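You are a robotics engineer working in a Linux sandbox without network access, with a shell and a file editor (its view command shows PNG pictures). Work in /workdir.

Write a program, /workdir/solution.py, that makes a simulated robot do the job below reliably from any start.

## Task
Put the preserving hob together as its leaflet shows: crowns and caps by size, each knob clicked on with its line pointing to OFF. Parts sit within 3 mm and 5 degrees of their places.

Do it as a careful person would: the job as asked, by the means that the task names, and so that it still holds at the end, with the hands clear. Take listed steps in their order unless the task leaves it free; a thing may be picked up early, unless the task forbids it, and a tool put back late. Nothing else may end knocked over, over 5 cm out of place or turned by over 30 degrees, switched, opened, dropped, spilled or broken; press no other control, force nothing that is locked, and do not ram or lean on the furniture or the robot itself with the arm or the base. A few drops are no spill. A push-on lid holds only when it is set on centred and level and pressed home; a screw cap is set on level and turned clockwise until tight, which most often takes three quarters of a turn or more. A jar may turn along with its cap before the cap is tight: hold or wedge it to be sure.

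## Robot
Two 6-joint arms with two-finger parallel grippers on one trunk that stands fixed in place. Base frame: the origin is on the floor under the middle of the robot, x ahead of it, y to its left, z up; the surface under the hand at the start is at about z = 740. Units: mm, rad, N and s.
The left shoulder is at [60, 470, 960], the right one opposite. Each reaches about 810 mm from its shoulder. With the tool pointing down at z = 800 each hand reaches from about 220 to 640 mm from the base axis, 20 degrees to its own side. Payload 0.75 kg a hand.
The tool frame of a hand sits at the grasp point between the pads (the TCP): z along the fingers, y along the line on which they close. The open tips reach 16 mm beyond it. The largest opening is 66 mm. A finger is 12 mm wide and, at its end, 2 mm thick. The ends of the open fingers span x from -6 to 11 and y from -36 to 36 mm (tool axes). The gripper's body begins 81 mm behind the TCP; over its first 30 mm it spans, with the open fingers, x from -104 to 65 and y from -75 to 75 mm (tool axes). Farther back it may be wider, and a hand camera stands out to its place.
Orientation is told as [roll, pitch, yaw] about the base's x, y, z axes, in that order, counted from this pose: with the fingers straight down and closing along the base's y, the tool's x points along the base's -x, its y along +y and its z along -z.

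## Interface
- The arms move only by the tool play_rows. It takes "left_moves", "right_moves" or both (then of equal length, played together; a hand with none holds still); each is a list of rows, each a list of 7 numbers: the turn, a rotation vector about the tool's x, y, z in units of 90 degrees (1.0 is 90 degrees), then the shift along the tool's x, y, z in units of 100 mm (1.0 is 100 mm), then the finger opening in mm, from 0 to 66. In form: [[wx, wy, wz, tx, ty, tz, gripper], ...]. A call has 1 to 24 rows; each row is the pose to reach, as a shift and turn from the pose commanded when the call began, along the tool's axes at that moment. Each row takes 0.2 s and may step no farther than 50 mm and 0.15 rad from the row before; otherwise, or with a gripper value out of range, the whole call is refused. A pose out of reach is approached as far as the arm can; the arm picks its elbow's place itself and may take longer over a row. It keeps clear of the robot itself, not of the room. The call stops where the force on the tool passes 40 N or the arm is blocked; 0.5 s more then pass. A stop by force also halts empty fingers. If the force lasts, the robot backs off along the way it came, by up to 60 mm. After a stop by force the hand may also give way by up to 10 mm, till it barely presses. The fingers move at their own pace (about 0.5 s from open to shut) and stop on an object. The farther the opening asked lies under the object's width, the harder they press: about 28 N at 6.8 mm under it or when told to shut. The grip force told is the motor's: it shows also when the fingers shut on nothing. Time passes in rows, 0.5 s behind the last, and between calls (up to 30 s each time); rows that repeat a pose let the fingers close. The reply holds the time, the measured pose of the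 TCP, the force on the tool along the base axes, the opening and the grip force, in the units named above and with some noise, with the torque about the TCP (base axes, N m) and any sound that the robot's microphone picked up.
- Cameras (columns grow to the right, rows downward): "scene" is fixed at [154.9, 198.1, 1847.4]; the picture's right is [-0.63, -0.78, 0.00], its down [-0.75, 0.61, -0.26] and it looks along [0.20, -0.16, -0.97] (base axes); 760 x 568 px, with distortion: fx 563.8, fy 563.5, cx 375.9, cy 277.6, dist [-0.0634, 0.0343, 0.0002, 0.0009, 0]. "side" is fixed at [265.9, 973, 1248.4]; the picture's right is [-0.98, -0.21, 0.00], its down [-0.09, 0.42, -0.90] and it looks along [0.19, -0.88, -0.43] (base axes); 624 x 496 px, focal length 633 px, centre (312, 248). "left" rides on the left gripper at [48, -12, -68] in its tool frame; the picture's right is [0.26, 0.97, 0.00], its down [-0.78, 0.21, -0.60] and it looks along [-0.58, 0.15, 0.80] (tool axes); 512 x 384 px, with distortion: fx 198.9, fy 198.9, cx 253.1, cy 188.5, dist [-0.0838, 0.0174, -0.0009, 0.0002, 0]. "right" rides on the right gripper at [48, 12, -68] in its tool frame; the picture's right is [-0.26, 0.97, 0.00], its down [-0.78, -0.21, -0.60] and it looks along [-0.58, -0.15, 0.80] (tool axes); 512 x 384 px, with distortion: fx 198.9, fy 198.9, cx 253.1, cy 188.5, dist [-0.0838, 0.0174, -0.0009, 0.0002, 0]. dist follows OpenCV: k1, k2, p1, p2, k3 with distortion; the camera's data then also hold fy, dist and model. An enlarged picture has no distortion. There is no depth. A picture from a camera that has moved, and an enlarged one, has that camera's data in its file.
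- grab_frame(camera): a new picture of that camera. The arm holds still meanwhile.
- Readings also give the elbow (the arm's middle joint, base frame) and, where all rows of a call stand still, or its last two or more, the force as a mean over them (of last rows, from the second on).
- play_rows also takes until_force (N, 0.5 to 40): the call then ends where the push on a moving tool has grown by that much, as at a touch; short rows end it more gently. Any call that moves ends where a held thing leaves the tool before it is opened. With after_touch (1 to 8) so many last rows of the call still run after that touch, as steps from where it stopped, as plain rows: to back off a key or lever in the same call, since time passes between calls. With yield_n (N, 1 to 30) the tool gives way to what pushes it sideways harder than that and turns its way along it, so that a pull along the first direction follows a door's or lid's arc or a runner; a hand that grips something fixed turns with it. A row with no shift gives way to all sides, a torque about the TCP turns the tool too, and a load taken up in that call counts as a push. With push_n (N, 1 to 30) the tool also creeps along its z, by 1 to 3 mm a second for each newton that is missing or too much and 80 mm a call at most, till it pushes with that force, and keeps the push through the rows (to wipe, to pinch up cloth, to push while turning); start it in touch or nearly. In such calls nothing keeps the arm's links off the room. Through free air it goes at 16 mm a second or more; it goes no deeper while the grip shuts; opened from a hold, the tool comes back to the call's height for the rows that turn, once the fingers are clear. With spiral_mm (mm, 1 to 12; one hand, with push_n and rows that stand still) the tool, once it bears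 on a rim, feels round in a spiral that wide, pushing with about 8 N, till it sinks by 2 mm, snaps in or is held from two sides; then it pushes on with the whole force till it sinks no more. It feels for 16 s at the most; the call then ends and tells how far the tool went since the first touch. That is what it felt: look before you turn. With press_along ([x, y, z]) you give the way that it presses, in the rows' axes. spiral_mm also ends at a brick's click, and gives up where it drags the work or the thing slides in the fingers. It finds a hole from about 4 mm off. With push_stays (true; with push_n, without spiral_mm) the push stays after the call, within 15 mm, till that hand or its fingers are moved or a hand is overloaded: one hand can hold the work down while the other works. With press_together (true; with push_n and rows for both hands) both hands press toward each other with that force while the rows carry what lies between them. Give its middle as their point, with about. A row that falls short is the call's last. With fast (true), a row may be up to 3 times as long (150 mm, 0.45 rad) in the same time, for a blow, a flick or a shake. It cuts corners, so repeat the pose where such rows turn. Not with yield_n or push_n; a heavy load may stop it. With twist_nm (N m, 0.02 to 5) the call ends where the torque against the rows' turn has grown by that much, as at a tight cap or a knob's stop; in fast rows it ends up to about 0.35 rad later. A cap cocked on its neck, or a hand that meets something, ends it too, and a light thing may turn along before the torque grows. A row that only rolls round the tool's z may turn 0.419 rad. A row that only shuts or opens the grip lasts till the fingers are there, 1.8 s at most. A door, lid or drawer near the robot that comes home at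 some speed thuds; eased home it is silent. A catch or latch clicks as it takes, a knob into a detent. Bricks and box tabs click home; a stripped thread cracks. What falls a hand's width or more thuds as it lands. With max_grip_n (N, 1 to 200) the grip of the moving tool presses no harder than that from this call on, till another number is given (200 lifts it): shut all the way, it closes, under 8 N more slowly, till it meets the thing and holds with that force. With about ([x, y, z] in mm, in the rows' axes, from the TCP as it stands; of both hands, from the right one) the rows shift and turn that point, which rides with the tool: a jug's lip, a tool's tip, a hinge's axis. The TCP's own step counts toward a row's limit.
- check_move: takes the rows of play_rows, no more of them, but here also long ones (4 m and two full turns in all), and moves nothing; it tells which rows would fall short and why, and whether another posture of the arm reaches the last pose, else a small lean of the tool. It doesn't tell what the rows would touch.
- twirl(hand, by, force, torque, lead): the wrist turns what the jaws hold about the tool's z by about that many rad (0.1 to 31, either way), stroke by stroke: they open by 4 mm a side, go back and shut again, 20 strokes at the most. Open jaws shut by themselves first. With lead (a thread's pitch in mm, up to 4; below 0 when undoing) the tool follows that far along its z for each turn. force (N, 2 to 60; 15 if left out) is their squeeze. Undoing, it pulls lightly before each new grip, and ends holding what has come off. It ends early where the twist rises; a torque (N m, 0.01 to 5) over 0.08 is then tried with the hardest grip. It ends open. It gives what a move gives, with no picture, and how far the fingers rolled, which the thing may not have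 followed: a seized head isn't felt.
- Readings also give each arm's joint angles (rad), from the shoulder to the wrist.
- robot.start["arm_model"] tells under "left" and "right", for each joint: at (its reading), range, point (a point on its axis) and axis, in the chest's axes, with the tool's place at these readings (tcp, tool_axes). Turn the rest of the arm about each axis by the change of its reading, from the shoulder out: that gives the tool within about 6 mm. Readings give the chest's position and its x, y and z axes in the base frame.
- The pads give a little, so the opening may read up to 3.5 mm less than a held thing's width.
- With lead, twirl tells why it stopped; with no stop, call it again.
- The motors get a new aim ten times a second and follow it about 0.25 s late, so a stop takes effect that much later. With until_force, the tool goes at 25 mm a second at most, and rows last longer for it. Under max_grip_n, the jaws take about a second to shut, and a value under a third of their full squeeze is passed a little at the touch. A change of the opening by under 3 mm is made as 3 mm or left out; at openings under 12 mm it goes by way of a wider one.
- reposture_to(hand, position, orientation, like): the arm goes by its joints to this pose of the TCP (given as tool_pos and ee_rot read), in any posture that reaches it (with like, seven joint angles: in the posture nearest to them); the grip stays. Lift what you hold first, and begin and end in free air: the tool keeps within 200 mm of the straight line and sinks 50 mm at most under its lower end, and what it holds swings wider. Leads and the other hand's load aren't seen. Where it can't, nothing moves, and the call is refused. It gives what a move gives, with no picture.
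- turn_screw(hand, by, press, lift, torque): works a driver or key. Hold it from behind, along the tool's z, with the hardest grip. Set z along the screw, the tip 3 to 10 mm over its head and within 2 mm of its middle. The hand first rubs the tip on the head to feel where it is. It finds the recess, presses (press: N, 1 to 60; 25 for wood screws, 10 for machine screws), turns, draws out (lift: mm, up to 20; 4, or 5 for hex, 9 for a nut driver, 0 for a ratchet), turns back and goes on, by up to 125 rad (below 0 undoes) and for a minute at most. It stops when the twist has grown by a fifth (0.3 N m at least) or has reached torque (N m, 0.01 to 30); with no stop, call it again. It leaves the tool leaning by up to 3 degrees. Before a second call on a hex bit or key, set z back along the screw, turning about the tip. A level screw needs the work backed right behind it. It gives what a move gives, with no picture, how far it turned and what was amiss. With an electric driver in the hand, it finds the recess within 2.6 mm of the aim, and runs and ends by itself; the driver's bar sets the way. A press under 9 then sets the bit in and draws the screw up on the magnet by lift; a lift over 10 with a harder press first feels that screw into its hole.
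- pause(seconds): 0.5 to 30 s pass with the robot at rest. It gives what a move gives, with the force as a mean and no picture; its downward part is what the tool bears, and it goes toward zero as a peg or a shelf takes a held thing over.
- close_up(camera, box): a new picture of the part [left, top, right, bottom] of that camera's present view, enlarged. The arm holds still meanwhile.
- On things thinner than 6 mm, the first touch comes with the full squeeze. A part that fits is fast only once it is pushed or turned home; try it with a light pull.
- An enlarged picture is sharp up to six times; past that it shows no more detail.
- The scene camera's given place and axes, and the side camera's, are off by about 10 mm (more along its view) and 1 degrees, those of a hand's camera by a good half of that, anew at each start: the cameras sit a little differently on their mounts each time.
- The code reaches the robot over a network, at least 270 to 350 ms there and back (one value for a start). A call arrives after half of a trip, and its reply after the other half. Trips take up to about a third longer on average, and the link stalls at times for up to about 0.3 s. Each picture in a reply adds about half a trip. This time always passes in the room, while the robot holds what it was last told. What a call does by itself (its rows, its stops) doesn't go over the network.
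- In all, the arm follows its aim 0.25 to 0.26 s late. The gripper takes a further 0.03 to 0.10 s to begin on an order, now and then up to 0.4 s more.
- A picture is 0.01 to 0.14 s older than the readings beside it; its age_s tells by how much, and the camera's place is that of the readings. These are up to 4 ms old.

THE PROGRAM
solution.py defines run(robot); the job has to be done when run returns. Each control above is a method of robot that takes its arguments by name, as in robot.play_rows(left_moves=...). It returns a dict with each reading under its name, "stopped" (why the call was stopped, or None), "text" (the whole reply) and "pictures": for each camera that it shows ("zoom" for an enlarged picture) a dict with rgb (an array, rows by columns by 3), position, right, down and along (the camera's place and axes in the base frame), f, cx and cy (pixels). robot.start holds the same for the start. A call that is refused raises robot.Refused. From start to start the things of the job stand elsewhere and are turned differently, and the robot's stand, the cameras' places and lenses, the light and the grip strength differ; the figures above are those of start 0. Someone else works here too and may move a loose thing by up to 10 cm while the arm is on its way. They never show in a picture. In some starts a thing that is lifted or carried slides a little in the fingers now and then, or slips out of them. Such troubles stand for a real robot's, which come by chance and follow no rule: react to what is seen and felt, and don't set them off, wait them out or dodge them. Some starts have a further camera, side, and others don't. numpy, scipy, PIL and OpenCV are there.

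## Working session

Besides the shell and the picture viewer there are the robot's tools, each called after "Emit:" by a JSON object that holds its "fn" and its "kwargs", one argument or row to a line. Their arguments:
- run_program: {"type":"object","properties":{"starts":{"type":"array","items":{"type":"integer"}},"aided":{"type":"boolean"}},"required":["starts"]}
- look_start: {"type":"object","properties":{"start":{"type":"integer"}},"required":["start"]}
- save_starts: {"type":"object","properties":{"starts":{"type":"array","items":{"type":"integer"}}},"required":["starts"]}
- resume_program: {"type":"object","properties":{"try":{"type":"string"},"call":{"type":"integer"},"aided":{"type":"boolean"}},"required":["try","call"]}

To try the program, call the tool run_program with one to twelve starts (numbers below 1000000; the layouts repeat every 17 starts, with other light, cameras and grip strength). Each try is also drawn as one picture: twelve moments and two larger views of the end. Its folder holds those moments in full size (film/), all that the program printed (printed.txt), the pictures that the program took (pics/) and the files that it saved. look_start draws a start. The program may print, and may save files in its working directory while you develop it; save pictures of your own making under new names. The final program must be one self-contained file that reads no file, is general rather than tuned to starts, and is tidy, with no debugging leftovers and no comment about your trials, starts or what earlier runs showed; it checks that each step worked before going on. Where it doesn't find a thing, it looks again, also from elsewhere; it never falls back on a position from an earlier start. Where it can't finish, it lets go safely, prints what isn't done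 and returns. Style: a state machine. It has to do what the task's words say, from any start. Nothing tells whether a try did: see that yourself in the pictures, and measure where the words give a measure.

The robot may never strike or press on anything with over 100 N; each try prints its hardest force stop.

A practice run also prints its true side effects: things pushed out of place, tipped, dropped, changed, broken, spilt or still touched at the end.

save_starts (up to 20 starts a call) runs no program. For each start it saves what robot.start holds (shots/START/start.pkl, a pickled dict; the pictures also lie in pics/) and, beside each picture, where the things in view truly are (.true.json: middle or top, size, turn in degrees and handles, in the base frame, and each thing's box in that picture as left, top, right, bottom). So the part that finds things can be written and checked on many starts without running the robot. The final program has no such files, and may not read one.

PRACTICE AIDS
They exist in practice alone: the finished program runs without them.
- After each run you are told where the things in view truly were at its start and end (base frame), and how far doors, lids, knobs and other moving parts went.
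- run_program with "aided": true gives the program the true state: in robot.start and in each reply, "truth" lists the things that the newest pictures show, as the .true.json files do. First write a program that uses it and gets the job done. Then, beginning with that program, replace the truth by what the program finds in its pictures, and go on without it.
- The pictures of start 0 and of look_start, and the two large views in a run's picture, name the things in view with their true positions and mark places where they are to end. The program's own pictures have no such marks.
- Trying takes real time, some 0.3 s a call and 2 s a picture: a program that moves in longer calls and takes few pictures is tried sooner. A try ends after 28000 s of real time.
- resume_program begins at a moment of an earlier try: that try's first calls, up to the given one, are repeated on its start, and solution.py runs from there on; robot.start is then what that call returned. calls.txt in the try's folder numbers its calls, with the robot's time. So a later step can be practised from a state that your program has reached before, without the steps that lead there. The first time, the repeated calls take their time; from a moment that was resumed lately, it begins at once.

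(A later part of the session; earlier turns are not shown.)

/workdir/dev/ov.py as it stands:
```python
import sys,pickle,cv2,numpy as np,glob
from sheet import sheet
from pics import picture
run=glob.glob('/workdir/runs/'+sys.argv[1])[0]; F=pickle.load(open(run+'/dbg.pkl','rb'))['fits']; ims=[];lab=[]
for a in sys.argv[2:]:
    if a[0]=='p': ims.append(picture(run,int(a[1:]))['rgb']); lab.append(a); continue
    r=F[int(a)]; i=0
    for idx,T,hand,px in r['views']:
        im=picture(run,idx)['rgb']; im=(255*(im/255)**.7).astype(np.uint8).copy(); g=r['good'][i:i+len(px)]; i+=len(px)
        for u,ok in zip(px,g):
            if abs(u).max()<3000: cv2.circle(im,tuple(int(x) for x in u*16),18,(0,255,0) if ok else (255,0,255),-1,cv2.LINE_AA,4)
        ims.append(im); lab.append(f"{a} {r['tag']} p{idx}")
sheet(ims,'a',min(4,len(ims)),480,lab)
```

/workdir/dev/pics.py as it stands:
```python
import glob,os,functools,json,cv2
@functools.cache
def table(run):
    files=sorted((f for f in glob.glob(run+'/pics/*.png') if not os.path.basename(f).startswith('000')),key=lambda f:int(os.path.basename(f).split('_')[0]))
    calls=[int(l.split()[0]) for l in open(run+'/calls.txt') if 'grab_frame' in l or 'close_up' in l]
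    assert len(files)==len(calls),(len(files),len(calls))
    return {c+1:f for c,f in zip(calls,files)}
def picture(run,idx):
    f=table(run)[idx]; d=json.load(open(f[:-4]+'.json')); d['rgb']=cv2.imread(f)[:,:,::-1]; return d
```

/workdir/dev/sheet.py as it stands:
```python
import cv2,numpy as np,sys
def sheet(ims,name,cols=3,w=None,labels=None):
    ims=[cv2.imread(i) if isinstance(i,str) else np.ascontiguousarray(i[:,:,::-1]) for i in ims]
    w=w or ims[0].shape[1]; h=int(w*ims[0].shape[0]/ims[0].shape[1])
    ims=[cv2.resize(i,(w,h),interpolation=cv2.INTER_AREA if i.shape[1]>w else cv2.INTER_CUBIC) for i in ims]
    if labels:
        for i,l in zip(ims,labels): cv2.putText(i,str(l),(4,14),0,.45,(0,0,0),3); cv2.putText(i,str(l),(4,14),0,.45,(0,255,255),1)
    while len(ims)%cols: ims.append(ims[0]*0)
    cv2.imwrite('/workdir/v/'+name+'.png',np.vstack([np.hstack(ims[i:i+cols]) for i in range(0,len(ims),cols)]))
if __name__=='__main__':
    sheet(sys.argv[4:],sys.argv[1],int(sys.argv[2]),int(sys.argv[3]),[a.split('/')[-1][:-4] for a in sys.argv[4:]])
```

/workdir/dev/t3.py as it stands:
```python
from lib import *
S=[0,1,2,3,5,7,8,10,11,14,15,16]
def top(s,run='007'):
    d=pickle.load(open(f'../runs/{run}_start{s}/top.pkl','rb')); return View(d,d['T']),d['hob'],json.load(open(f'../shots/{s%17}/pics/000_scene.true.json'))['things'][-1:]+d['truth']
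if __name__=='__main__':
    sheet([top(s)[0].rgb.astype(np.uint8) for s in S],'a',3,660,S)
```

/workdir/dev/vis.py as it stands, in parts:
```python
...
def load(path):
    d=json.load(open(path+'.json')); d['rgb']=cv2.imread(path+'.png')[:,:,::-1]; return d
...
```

```bash
cd /workdir/dev; grep -B22 -A8 'stand #84' ../runs/012_start5/log.txt | cut -c1-200; grep 'stand #84' ../runs/012_start5/log.txt | awk '{print $3}'; python3 ov.py 012_start5 82 84
```

```text
      mv 452 d [-0.4 -0.5  6. ] miss [-0.5 -1.7 -7.9 -0.3  0.1  0. ] F [ 9.  12.1  5.9] w 42.5 h 2.9  off [1. 0. 0.] tilt 0 yaw 125.0
      mv 453 d [0.2 1.2 5.4] miss [-0.4 -1.5 -5.2 -0.7  0.5  0.1] F [-10.4 -10.9   3.7] w 42.5 h 3.2  off [ 1. -1.  0.] tilt 1 yaw 125.0
      mv 454 d [0.4 1.5 5.2] miss [ 0.3 -0.7 -2.6  0.1  0.1 -0.1] F [16.6 18.6 -5.3] w 42.5 h 5.7  off [2. 0. 2.] tilt 1 yaw 125.0
      mv 455 d [-0.3  0.7  2.6] miss [-0.6 -1.8 -5.4 -0.1  0.4 -0.3] F [7.9 9.6 2.5] w 42.5 h 2.9  off [ 1. -1.  0.] tilt 1 yaw 125.0
      mv 456 d [ 0.6  1.8 -5.9] miss [ 1.1  0.3  5.8  0.3 -0.1 -0.2] F [-15.  -17.3   5.3] w 42.5 h 2.8  off [2. 1. 0.] tilt 1 yaw 124.0
      mv 457 d [-0.9  0.1  6. ] miss [-1.3 -2.2 -6.2 -0.8  0.6 -0.2] F [-3.2 -2.8  4.1] w 42.5 h 2.6  off [ 0. -1.  0.] tilt 0 yaw 125.0
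      mv 458 d [1.8 2.2 3.7] miss [-2.3 -2.4 -3.6 -0.8  0.6  0.2] F [ 5.4  5.4 -2.8] w 42.5 h 2.7  off [ 0. -2.  0.] tilt 0 yaw 125.0
      mv 459 d [2.3 2.4 3.6] miss [-1.1 -2.2 -3.4 -0.5  0.3  0.1] F [1.6 1.5 5.5] w 42.5 h 2.9  off [ 1. -1.  0.] tilt 0 yaw 125.0
      mv 460 d [1.1 2.2 3.4] miss [-0.8 -1.9 -3.5 -0.5  0.5 -0. ] F [ -9.3 -12.3   6.4] w 42.5 h 2.8  off [ 1. -1.  0.] tilt 0 yaw 125.0
      mv 461 d [ 0.8  1.9 -5.7] miss [ 0.4  0.3  5.7  0.3 -0.  -0.4] F [ 2.3  3.2 10.8] w 42.5 h 2.7  off [2. 1. 0.] tilt 1 yaw 124.0
      mv 462 d [-0.9 -0.3  6. ] miss [-0.9 -1.3 -5.7 -0.2  0.4 -0.4] F [14.3 18.4 -4.2] w 42.5 h 3.0  off [0. 0. 0.] tilt 1 yaw 124.0
      mv 463 d [0.7 1.7 3.2] miss [-1.4 -2.5 -4.  -0.5  0.3  0.1] F [5.6 7.4 6.8] w 42.5 h 2.2  off [ 0. -1.  0.] tilt 0 yaw 125.0
      mv 464 d [1.4 2.5 4. ] miss [-1.2 -2.4 -3.9 -0.5  0.3  0.1] F [ -9.8 -10.    6. ] w 42.5 h 2.3  off [ 0. -1.  0.] tilt 0 yaw 125.0
      mv 465 d [1.2 2.4 3.9] miss [-1.3 -2.5 -3.9 -0.6  0.5  0.1] F [ -9.3 -10.3   7.2] w 42.5 h 2.3  off [ 0. -1.  0.] tilt 0 yaw 125.0
      mv 466 d [ 1.3  2.5 -5.2] miss [ 0.8 -0.5  5.1  0.3 -0.1 -0.4] F [ 5.8  5.7 11.5] w 42.5 h 2.1  off [2. 1. 0.] tilt 0 yaw 124.0
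[466 668s 435r] check 
    held #82 pic469 small cap share 1.00 n 42 x [ 0.2 -0.2  1.7  0.3 -1.3 -0. ] doubt [0.2 0.1 0.4 1.2 0.4 1.9] w 42.5 lean 1.5
    hob #83 pic469 hob share 0.98 n 203 x [ 0.5 -0.2  0.2 -0.  -0.  -0. ] doubt [0.1 0.1 0.1 0.1 0.1 0.1] [ 0.  -0.2 -0.1  0.  -0.   0. ]
    OFF [ 1.7 -0.5  1.   0.  -1.4 -0.4] TRUTH off [2. 1. 0.] tilt 0 yaw 124.0
[468 668s 437r] release 
      mv 471 d [ 0.  0. 27.] miss [-21.  -25.2 -67.2  -7.8   6.5  -0.1] F [0.3 0.1 0. ] w 53.3 
[471 674s 440r] inspect 
    stand #84 pic475 small cap share 0.08 n 3 x [ 0.6 -0.7  0.1  0.   0.1 -0. ] doubt [0.9 0.5 1.5 2.2 2.3 0. ] 
    hob #85 pic475 hob share 0.92 n 159 x [-0.2  0.3 -0.2  0.1  0.1  0.1] doubt [0.1 0.1 0.1 0.1 0.1 0.1] [-0.2  0.1  0.2 -0.1  0.1 -0.2]
    OFF [ 0.3 -1.1 -0.3  0.1 -0.1  0.2] TRUTH off [ 4.  4. -1.] tilt 15 yaw 125.0
    TRUTH off [ 4.  4. -1.] tilt 15 yaw 125.0
[474 676s 441r] retreat 
      mv 475 d [-34.2 -38.5 189.1] miss [11.5 15.  41.8  5.2 -4.2 -0. ] F [ 0.8  1.2 -4.7] w 66.0 
      mv 476 d [-459.6 -228.4  -41.8] miss [-1.4 36.5 40.7  8.5  0.4  0.1] F [1.5 7.4 3.3] w 66.0 
[476 684s 444r] survey 
    loose 7 seated 8
pic475
```

View /workdir/v/a.png

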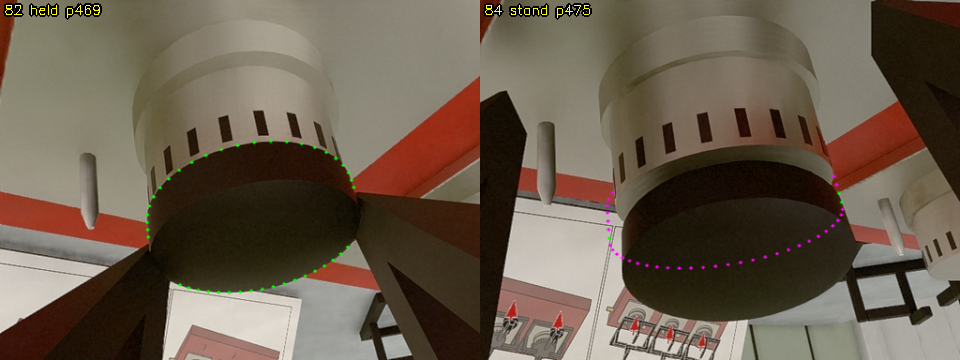

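```bash
cd /workdir/dev; cat > t16.py <<'E'
from lib import *
np.set_printoptions(precision=3)
M=pickle.load(open('/workdir/runs/'+sys.argv[1]+'/dbg.pkl','rb'))['moves']
for m in M:
    if int(sys.argv[2])<=m['n']<=int(sys.argv[3]): print(m['n'],m['state'][0],'want',m['want'][1:5],'q',m['q'][1:5],'cmd',m['cmd'][1:5],m['free'])
E
python3 t16.py 012_start5 436 476; grep -E '^\[4[0-9][0-9] .*approach' ../runs/012_start5/log.txt; python3 - <<'E'
import pickle,glob,numpy as np
a=[]
for f in glob.glob('/workdir/runs/012*/dbg.pkl'):
    for m in pickle.load(open(f,'rb'))['moves']:
        if m['free']: a.append((m['cmd'][2],m['q'][2]-m['cmd'][2],m['want'][2]))
a=np.array(a)
for lo in np.arange(0,1,.05):
    s=(a[:,0]>=lo)&(a[:,0]<lo+.05)
    if s.any(): print(round(lo,2),s.sum(),np.percentile(a[s,1],[5,50,95]).round(3))
E
```

```text
437 transport want [-0.988  1.722  0.423  1.406] q [-0.984  1.726  0.424  1.406] cmd [-1.013  1.71   0.425  1.411] True
438 transport want [-0.306  0.415 -0.057  0.852] q [-0.315  0.42  -0.06   0.864] cmd [-0.329  0.401 -0.056  0.857] True
439 transport want [-0.293  0.423 -0.058  0.831] q [-0.301  0.438 -0.053  0.817] cmd [-0.307  0.414 -0.052  0.822] True
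442 lower want [-0.153  0.138 -0.048  1.026] q [-0.168  0.185 -0.045  1.005] cmd [-0.163  0.15  -0.044  1.028] True
443 lower want [-0.154  0.157 -0.048  1.007] q [-0.155  0.17  -0.048  1.014] cmd [-0.152  0.15  -0.05   1.026] True
444 lower want [-0.154  0.157 -0.048  1.007] q [-0.15   0.161 -0.048  1.019] cmd [-0.151  0.15  -0.05   1.019] True
445 lower want [-0.154  0.157 -0.048  1.007] q [-0.16   0.182 -0.049  1.005] cmd [-0.186  0.15  -0.05   1.015] True
446 lower want [-0.148  0.188 -0.049  0.971] q [-0.147  0.161 -0.052  0.995] cmd [-0.145  0.15  -0.051  0.98 ] False
447 lower want [-0.154  0.154 -0.048  1.01 ] q [-0.171  0.206 -0.045  0.993] cmd [-0.183  0.15  -0.048  1.022] True
448 lower want [-0.154  0.162 -0.049  1.002] q [-0.16   0.183 -0.05   1.005] cmd [-0.143  0.15  -0.052  1.021] True
449 lower want [-0.154  0.162 -0.049  1.002] q [-0.153  0.169 -0.05   1.011] cmd [-0.14   0.15  -0.051  1.017] True
450 lower want [-0.154  0.162 -0.049  1.002] q [-0.133  0.129 -0.049  1.03 ] cmd [-0.141  0.15  -0.051  1.013] True
451 lower want [-0.148  0.188 -0.049  0.971] q [-0.162  0.193 -0.052  0.974] cmd [-0.175  0.15  -0.051  0.973] False
452 lower want [-0.154  0.153 -0.048  1.011] q [-0.164  0.197 -0.049  0.982] cmd [-0.148  0.15  -0.048  1.016] True
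453 lower want [-0.163  0.181 -0.049  0.993] q [-0.137  0.139 -0.049  1.022] cmd [-0.153  0.15  -0.048  1.011] True
454 lower want [-0.163  0.181 -0.049  0.993] q [-0.167  0.197 -0.048  0.981] cmd [-0.196  0.15  -0.048  0.997] True
455 lower want [-0.163  0.181 -0.049  0.993] q [-0.174  0.218 -0.048  0.972] cmd [-0.162  0.15  -0.048  1.005] True
456 lower want [-0.157  0.205 -0.049  0.962] q [-0.158  0.19  -0.049  0.974] cmd [-0.151  0.15  -0.049  0.979] False
457 lower want [-0.154  0.16  -0.048  1.005] q [-0.137  0.14  -0.051  1.025] cmd [-0.148  0.15  -0.049  1.024] True
458 lower want [-0.146  0.152 -0.048  1.004] q [-0.149  0.164 -0.046  1.013] cmd [-0.18   0.15  -0.047  1.012] True
459 lower want [-0.146  0.152 -0.048  1.004] q [-0.156  0.179 -0.048  0.997] cmd [-0.146  0.15  -0.05   1.009] True
460 lower want [-0.146  0.152 -0.048  1.004] q [-0.14   0.148 -0.047  1.015] cmd [-0.143  0.15  -0.05   1.015] True
461 lower want [-0.142  0.175 -0.049  0.977] q [-0.149  0.172 -0.051  0.984] cmd [-0.141  0.15  -0.051  0.981] False
462 lower want [-0.154  0.16  -0.048  1.004] q [-0.157  0.183 -0.05   0.992] cmd [-0.185  0.15  -0.049  1.011] True
463 lower want [-0.15   0.161 -0.049  1.   ] q [-0.166  0.203 -0.049  0.984] cmd [-0.147  0.15  -0.049  1.012] True
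464 lower want [-0.15   0.161 -0.049  1.   ] q [-0.163  0.196 -0.049  0.987] cmd [-0.141  0.15  -0.049  1.018] True
465 lower want [-0.15   0.161 -0.049  1.   ] q [-0.151  0.171 -0.048  1.005] cmd [-0.136  0.15  -0.049  1.022] True
466 lower want [-0.146  0.182 -0.05   0.974] q [-0.162  0.2   -0.052  0.968] cmd [-0.131  0.15  -0.05   0.991] False
471 release want [-0.128  0.    -0.05   1.075] q [-0.122  0.154 -0.057  1.099] cmd [-0.147  0.15  -0.051  1.096] True
475 retreat want [-0.589  0.431 -0.05   1.287] q [-0.551  0.258 -0.046  1.307] cmd [-0.606  0.267 -0.045  1.29 ] True
476 retreat want [-1.687  1.914 -0.006  1.327] q [-1.692  1.791 -0.006  1.307] cmd [-1.706  1.789 -0.005  1.311] True
[422 594s 378r] approach small cap right tilt 35 from [ 318.7 -308.5  740. ] to [534.1  67.  807. ] seat 0 cost 4.5
[483 684s 449r] approach large cap right tilt 0 from [ 318.1 -215.4  740. ] to [335.1 -99.8 740. ] seat None cost 4.7
0.1 12 [-0.021  0.045  0.185]
0.15 25 [-0.011  0.047  0.223]
0.2 1 [0.061 0.061 0.061]
0.25 61 [-0.009  0.028  0.053]
0.3 82 [-0.01   0.021  0.056]
0.35 73 [-0.006  0.015  0.041]
0.4 90 [-0.004  0.015  0.041]
0.45 128 [-0.005  0.015  0.042]
0.5 120 [-0.002  0.016  0.031]
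0.55 134 [-0.001  0.015  0.037]
0.6 157 [-0.003  0.013  0.033]
0.65 98 [0.002 0.015 0.03 ]
0.7 125 [-0.003  0.013  0.028]
0.75 109 [-0.003  0.011  0.027]
0.8 60 [-0.013  0.013  0.026]
0.85 56 [-0.001  0.014  0.028]
0.9 19 [0.007 0.018 0.028]
0.95 28 [0.003 0.01  0.026]
```

```bash
cd /workdir; python3 -c "
import json
d=json.load(open('shots/0/pics/000_scene.true.json'))
print(d.keys())
for t in d['things'][-3:]+d['things'][:1]: print(t)
"; cat dev/t7.py; cat dev/t4.py
```

```text
dict_keys(['time_s', 'things'])
{'name': 'hob knob', 'centre': [342.0, -110.0, 753.0], 'size': [36.0, 36.0, 27.0], 'yaw': -32.0, 'tilt': 0, 'foot_top_z': [740.0, 767.0], 'box': [433, 234, 451, 252]}
{'name': 'hob knob', 'centre': [277.0, -225.0, 753.0], 'size': [36.0, 36.0, 27.0], 'yaw': 122.0, 'tilt': 0, 'foot_top_z': [740.0, 767.0], 'box': [496, 224, 516, 243]}
{'name': 'preserving hob', 'centre': [503.0, 50.0, 773.0], 'size': [410.0, 200.0, 67.0], 'yaw': -90.0, 'tilt': 0, 'foot_top_z': [740.0, 807.0], 'box': [215, 136, 434, 316]}
{'name': 'mixer tube', 'centre': [354.0, 94.0, 761.0], 'size': [21.0, 21.0, 43.0], 'yaw': -93.0, 'tilt': 0, 'foot_top_z': [740.0, 783.0], 'box': [352, 290, 363, 305]}
from lib import *
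from t2 import truthparts
class A:
    def __init__(s,side): s.calibration=Calibration(side)
for s in (map(int,sys.argv[1:]) if sys.argv[1:] else range(17)):
    truth=json.load(open(f'../shots/{s}/pics/000_scene.true.json'))['things']
    for c in ('side','left','right'):
        try: truth+=[t for t in json.load(open(f'../shots/{s}/pics/000_{c}.true.json'))['things'] if t['centre'] not in [u['centre'] for u in truth]]
        except FileNotFoundError: pass
    c=np.array([t['centre'] for t in truth if t['name']=='preserving hob'][0])[:2]+[0,10]
    L={0:(189,100,-3),1:(132,47,-2),2:(166,26,5),3:(178,-19,4),5:(180,-37,-2),7:(185,-37,-2),8:(197,52,-10),10:(136,61,-2),11:(204,-45,2),14:(137,-128,0),15:(189,15,-11),16:(168,-62,-10)}.get(s,(200,0,0)); H=pose((*c,TABLE)); w=World({h:A(h) for h in SHOULDERS},H,H@pose((*L[:2],0),(0,0,np.radians(L[2]))),252); w.parts=[Part(k,T) for k,T in truthparts(truth)]
    out=[];t=time.time()
    for step in STEPS:
        while True:
            todo=[p for p in w.parts if p.kind in step and p.seat is None]
            if not todo: break
            M=[m for m in (w.plan(p,w.free_seats(p.kind)) for p in ([p for p in todo if p.relays] or todo)) if m]
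            if not M: out.append('FAIL '+todo[0].kind.name); break
            m=min(M,key=lambda m:m.cost); p=m.part; p.T=m.target; p.seat=m.seat; p.relays+=m.seat is None
            out.append(f"{p.kind.name.split()[-1][:2]}{m.side[0].upper()}{'>' if m.seat is None else ''}{np.degrees(lean(m.grasp@DOWN)):.0f}({m.cost:.0f})")
    print(s,c,len(w.parts),len(out),round(time.time()-t,1),' '.join(out))
from t3 import *
from t2 import truthparts
for s in S:
    v,hob,truth=top(s); P=truthparts(truth); c=np.array([t['centre'] for t in truth if t['name']=='preserving hob'][0])[:2]+[0,10]; W=hob@inv(pose((*c,TABLE)))
    P=[(k,W@T) for k,T in P]; t=time.time(); line=[];E=[]
    for kind in KINDS:
        good=[];bad=[];rank=[]
        for i,g in enumerate(candidates(v,kind,TABLE,10)):
            l=carry(inv(hob),g[None,:3,3])[0]
            if abs(l[0])<100 and abs(l[1])<195: continue
            f=fit_standing(v,kind,g,[(HOB,hob)])
            if f is None: continue
            d=[(np.linalg.norm(T[:2,3]-f.T[:2,3]),j) for j,(k,T) in enumerate(P)]; dd,j=min(d)
            if dd<4 and P[j][0] is kind: good.append(f.share); rank.append(i); E.append((dd,abs(np.degrees(wrap(heading(f.T)-heading(P[j][1]),2*np.pi/kind.symmetry))) if kind.symmetry else 0))
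            else: bad.append((round(f.share,2),P[j][0].name if dd<10 else tuple(l[:2].round())))
        line.append(f"{kind.name[0]+kind.name.split()[-1][:2]} {'' if len(good)==len(kind.seats) else 'MISSING'} {min(good or [0]):.2f}/{max(rank or [0])} {bad or ''}")
    print(s,round(table_front(v,hob)),np.max(E,0),round(time.time()-t,1),' '.join(line))
```

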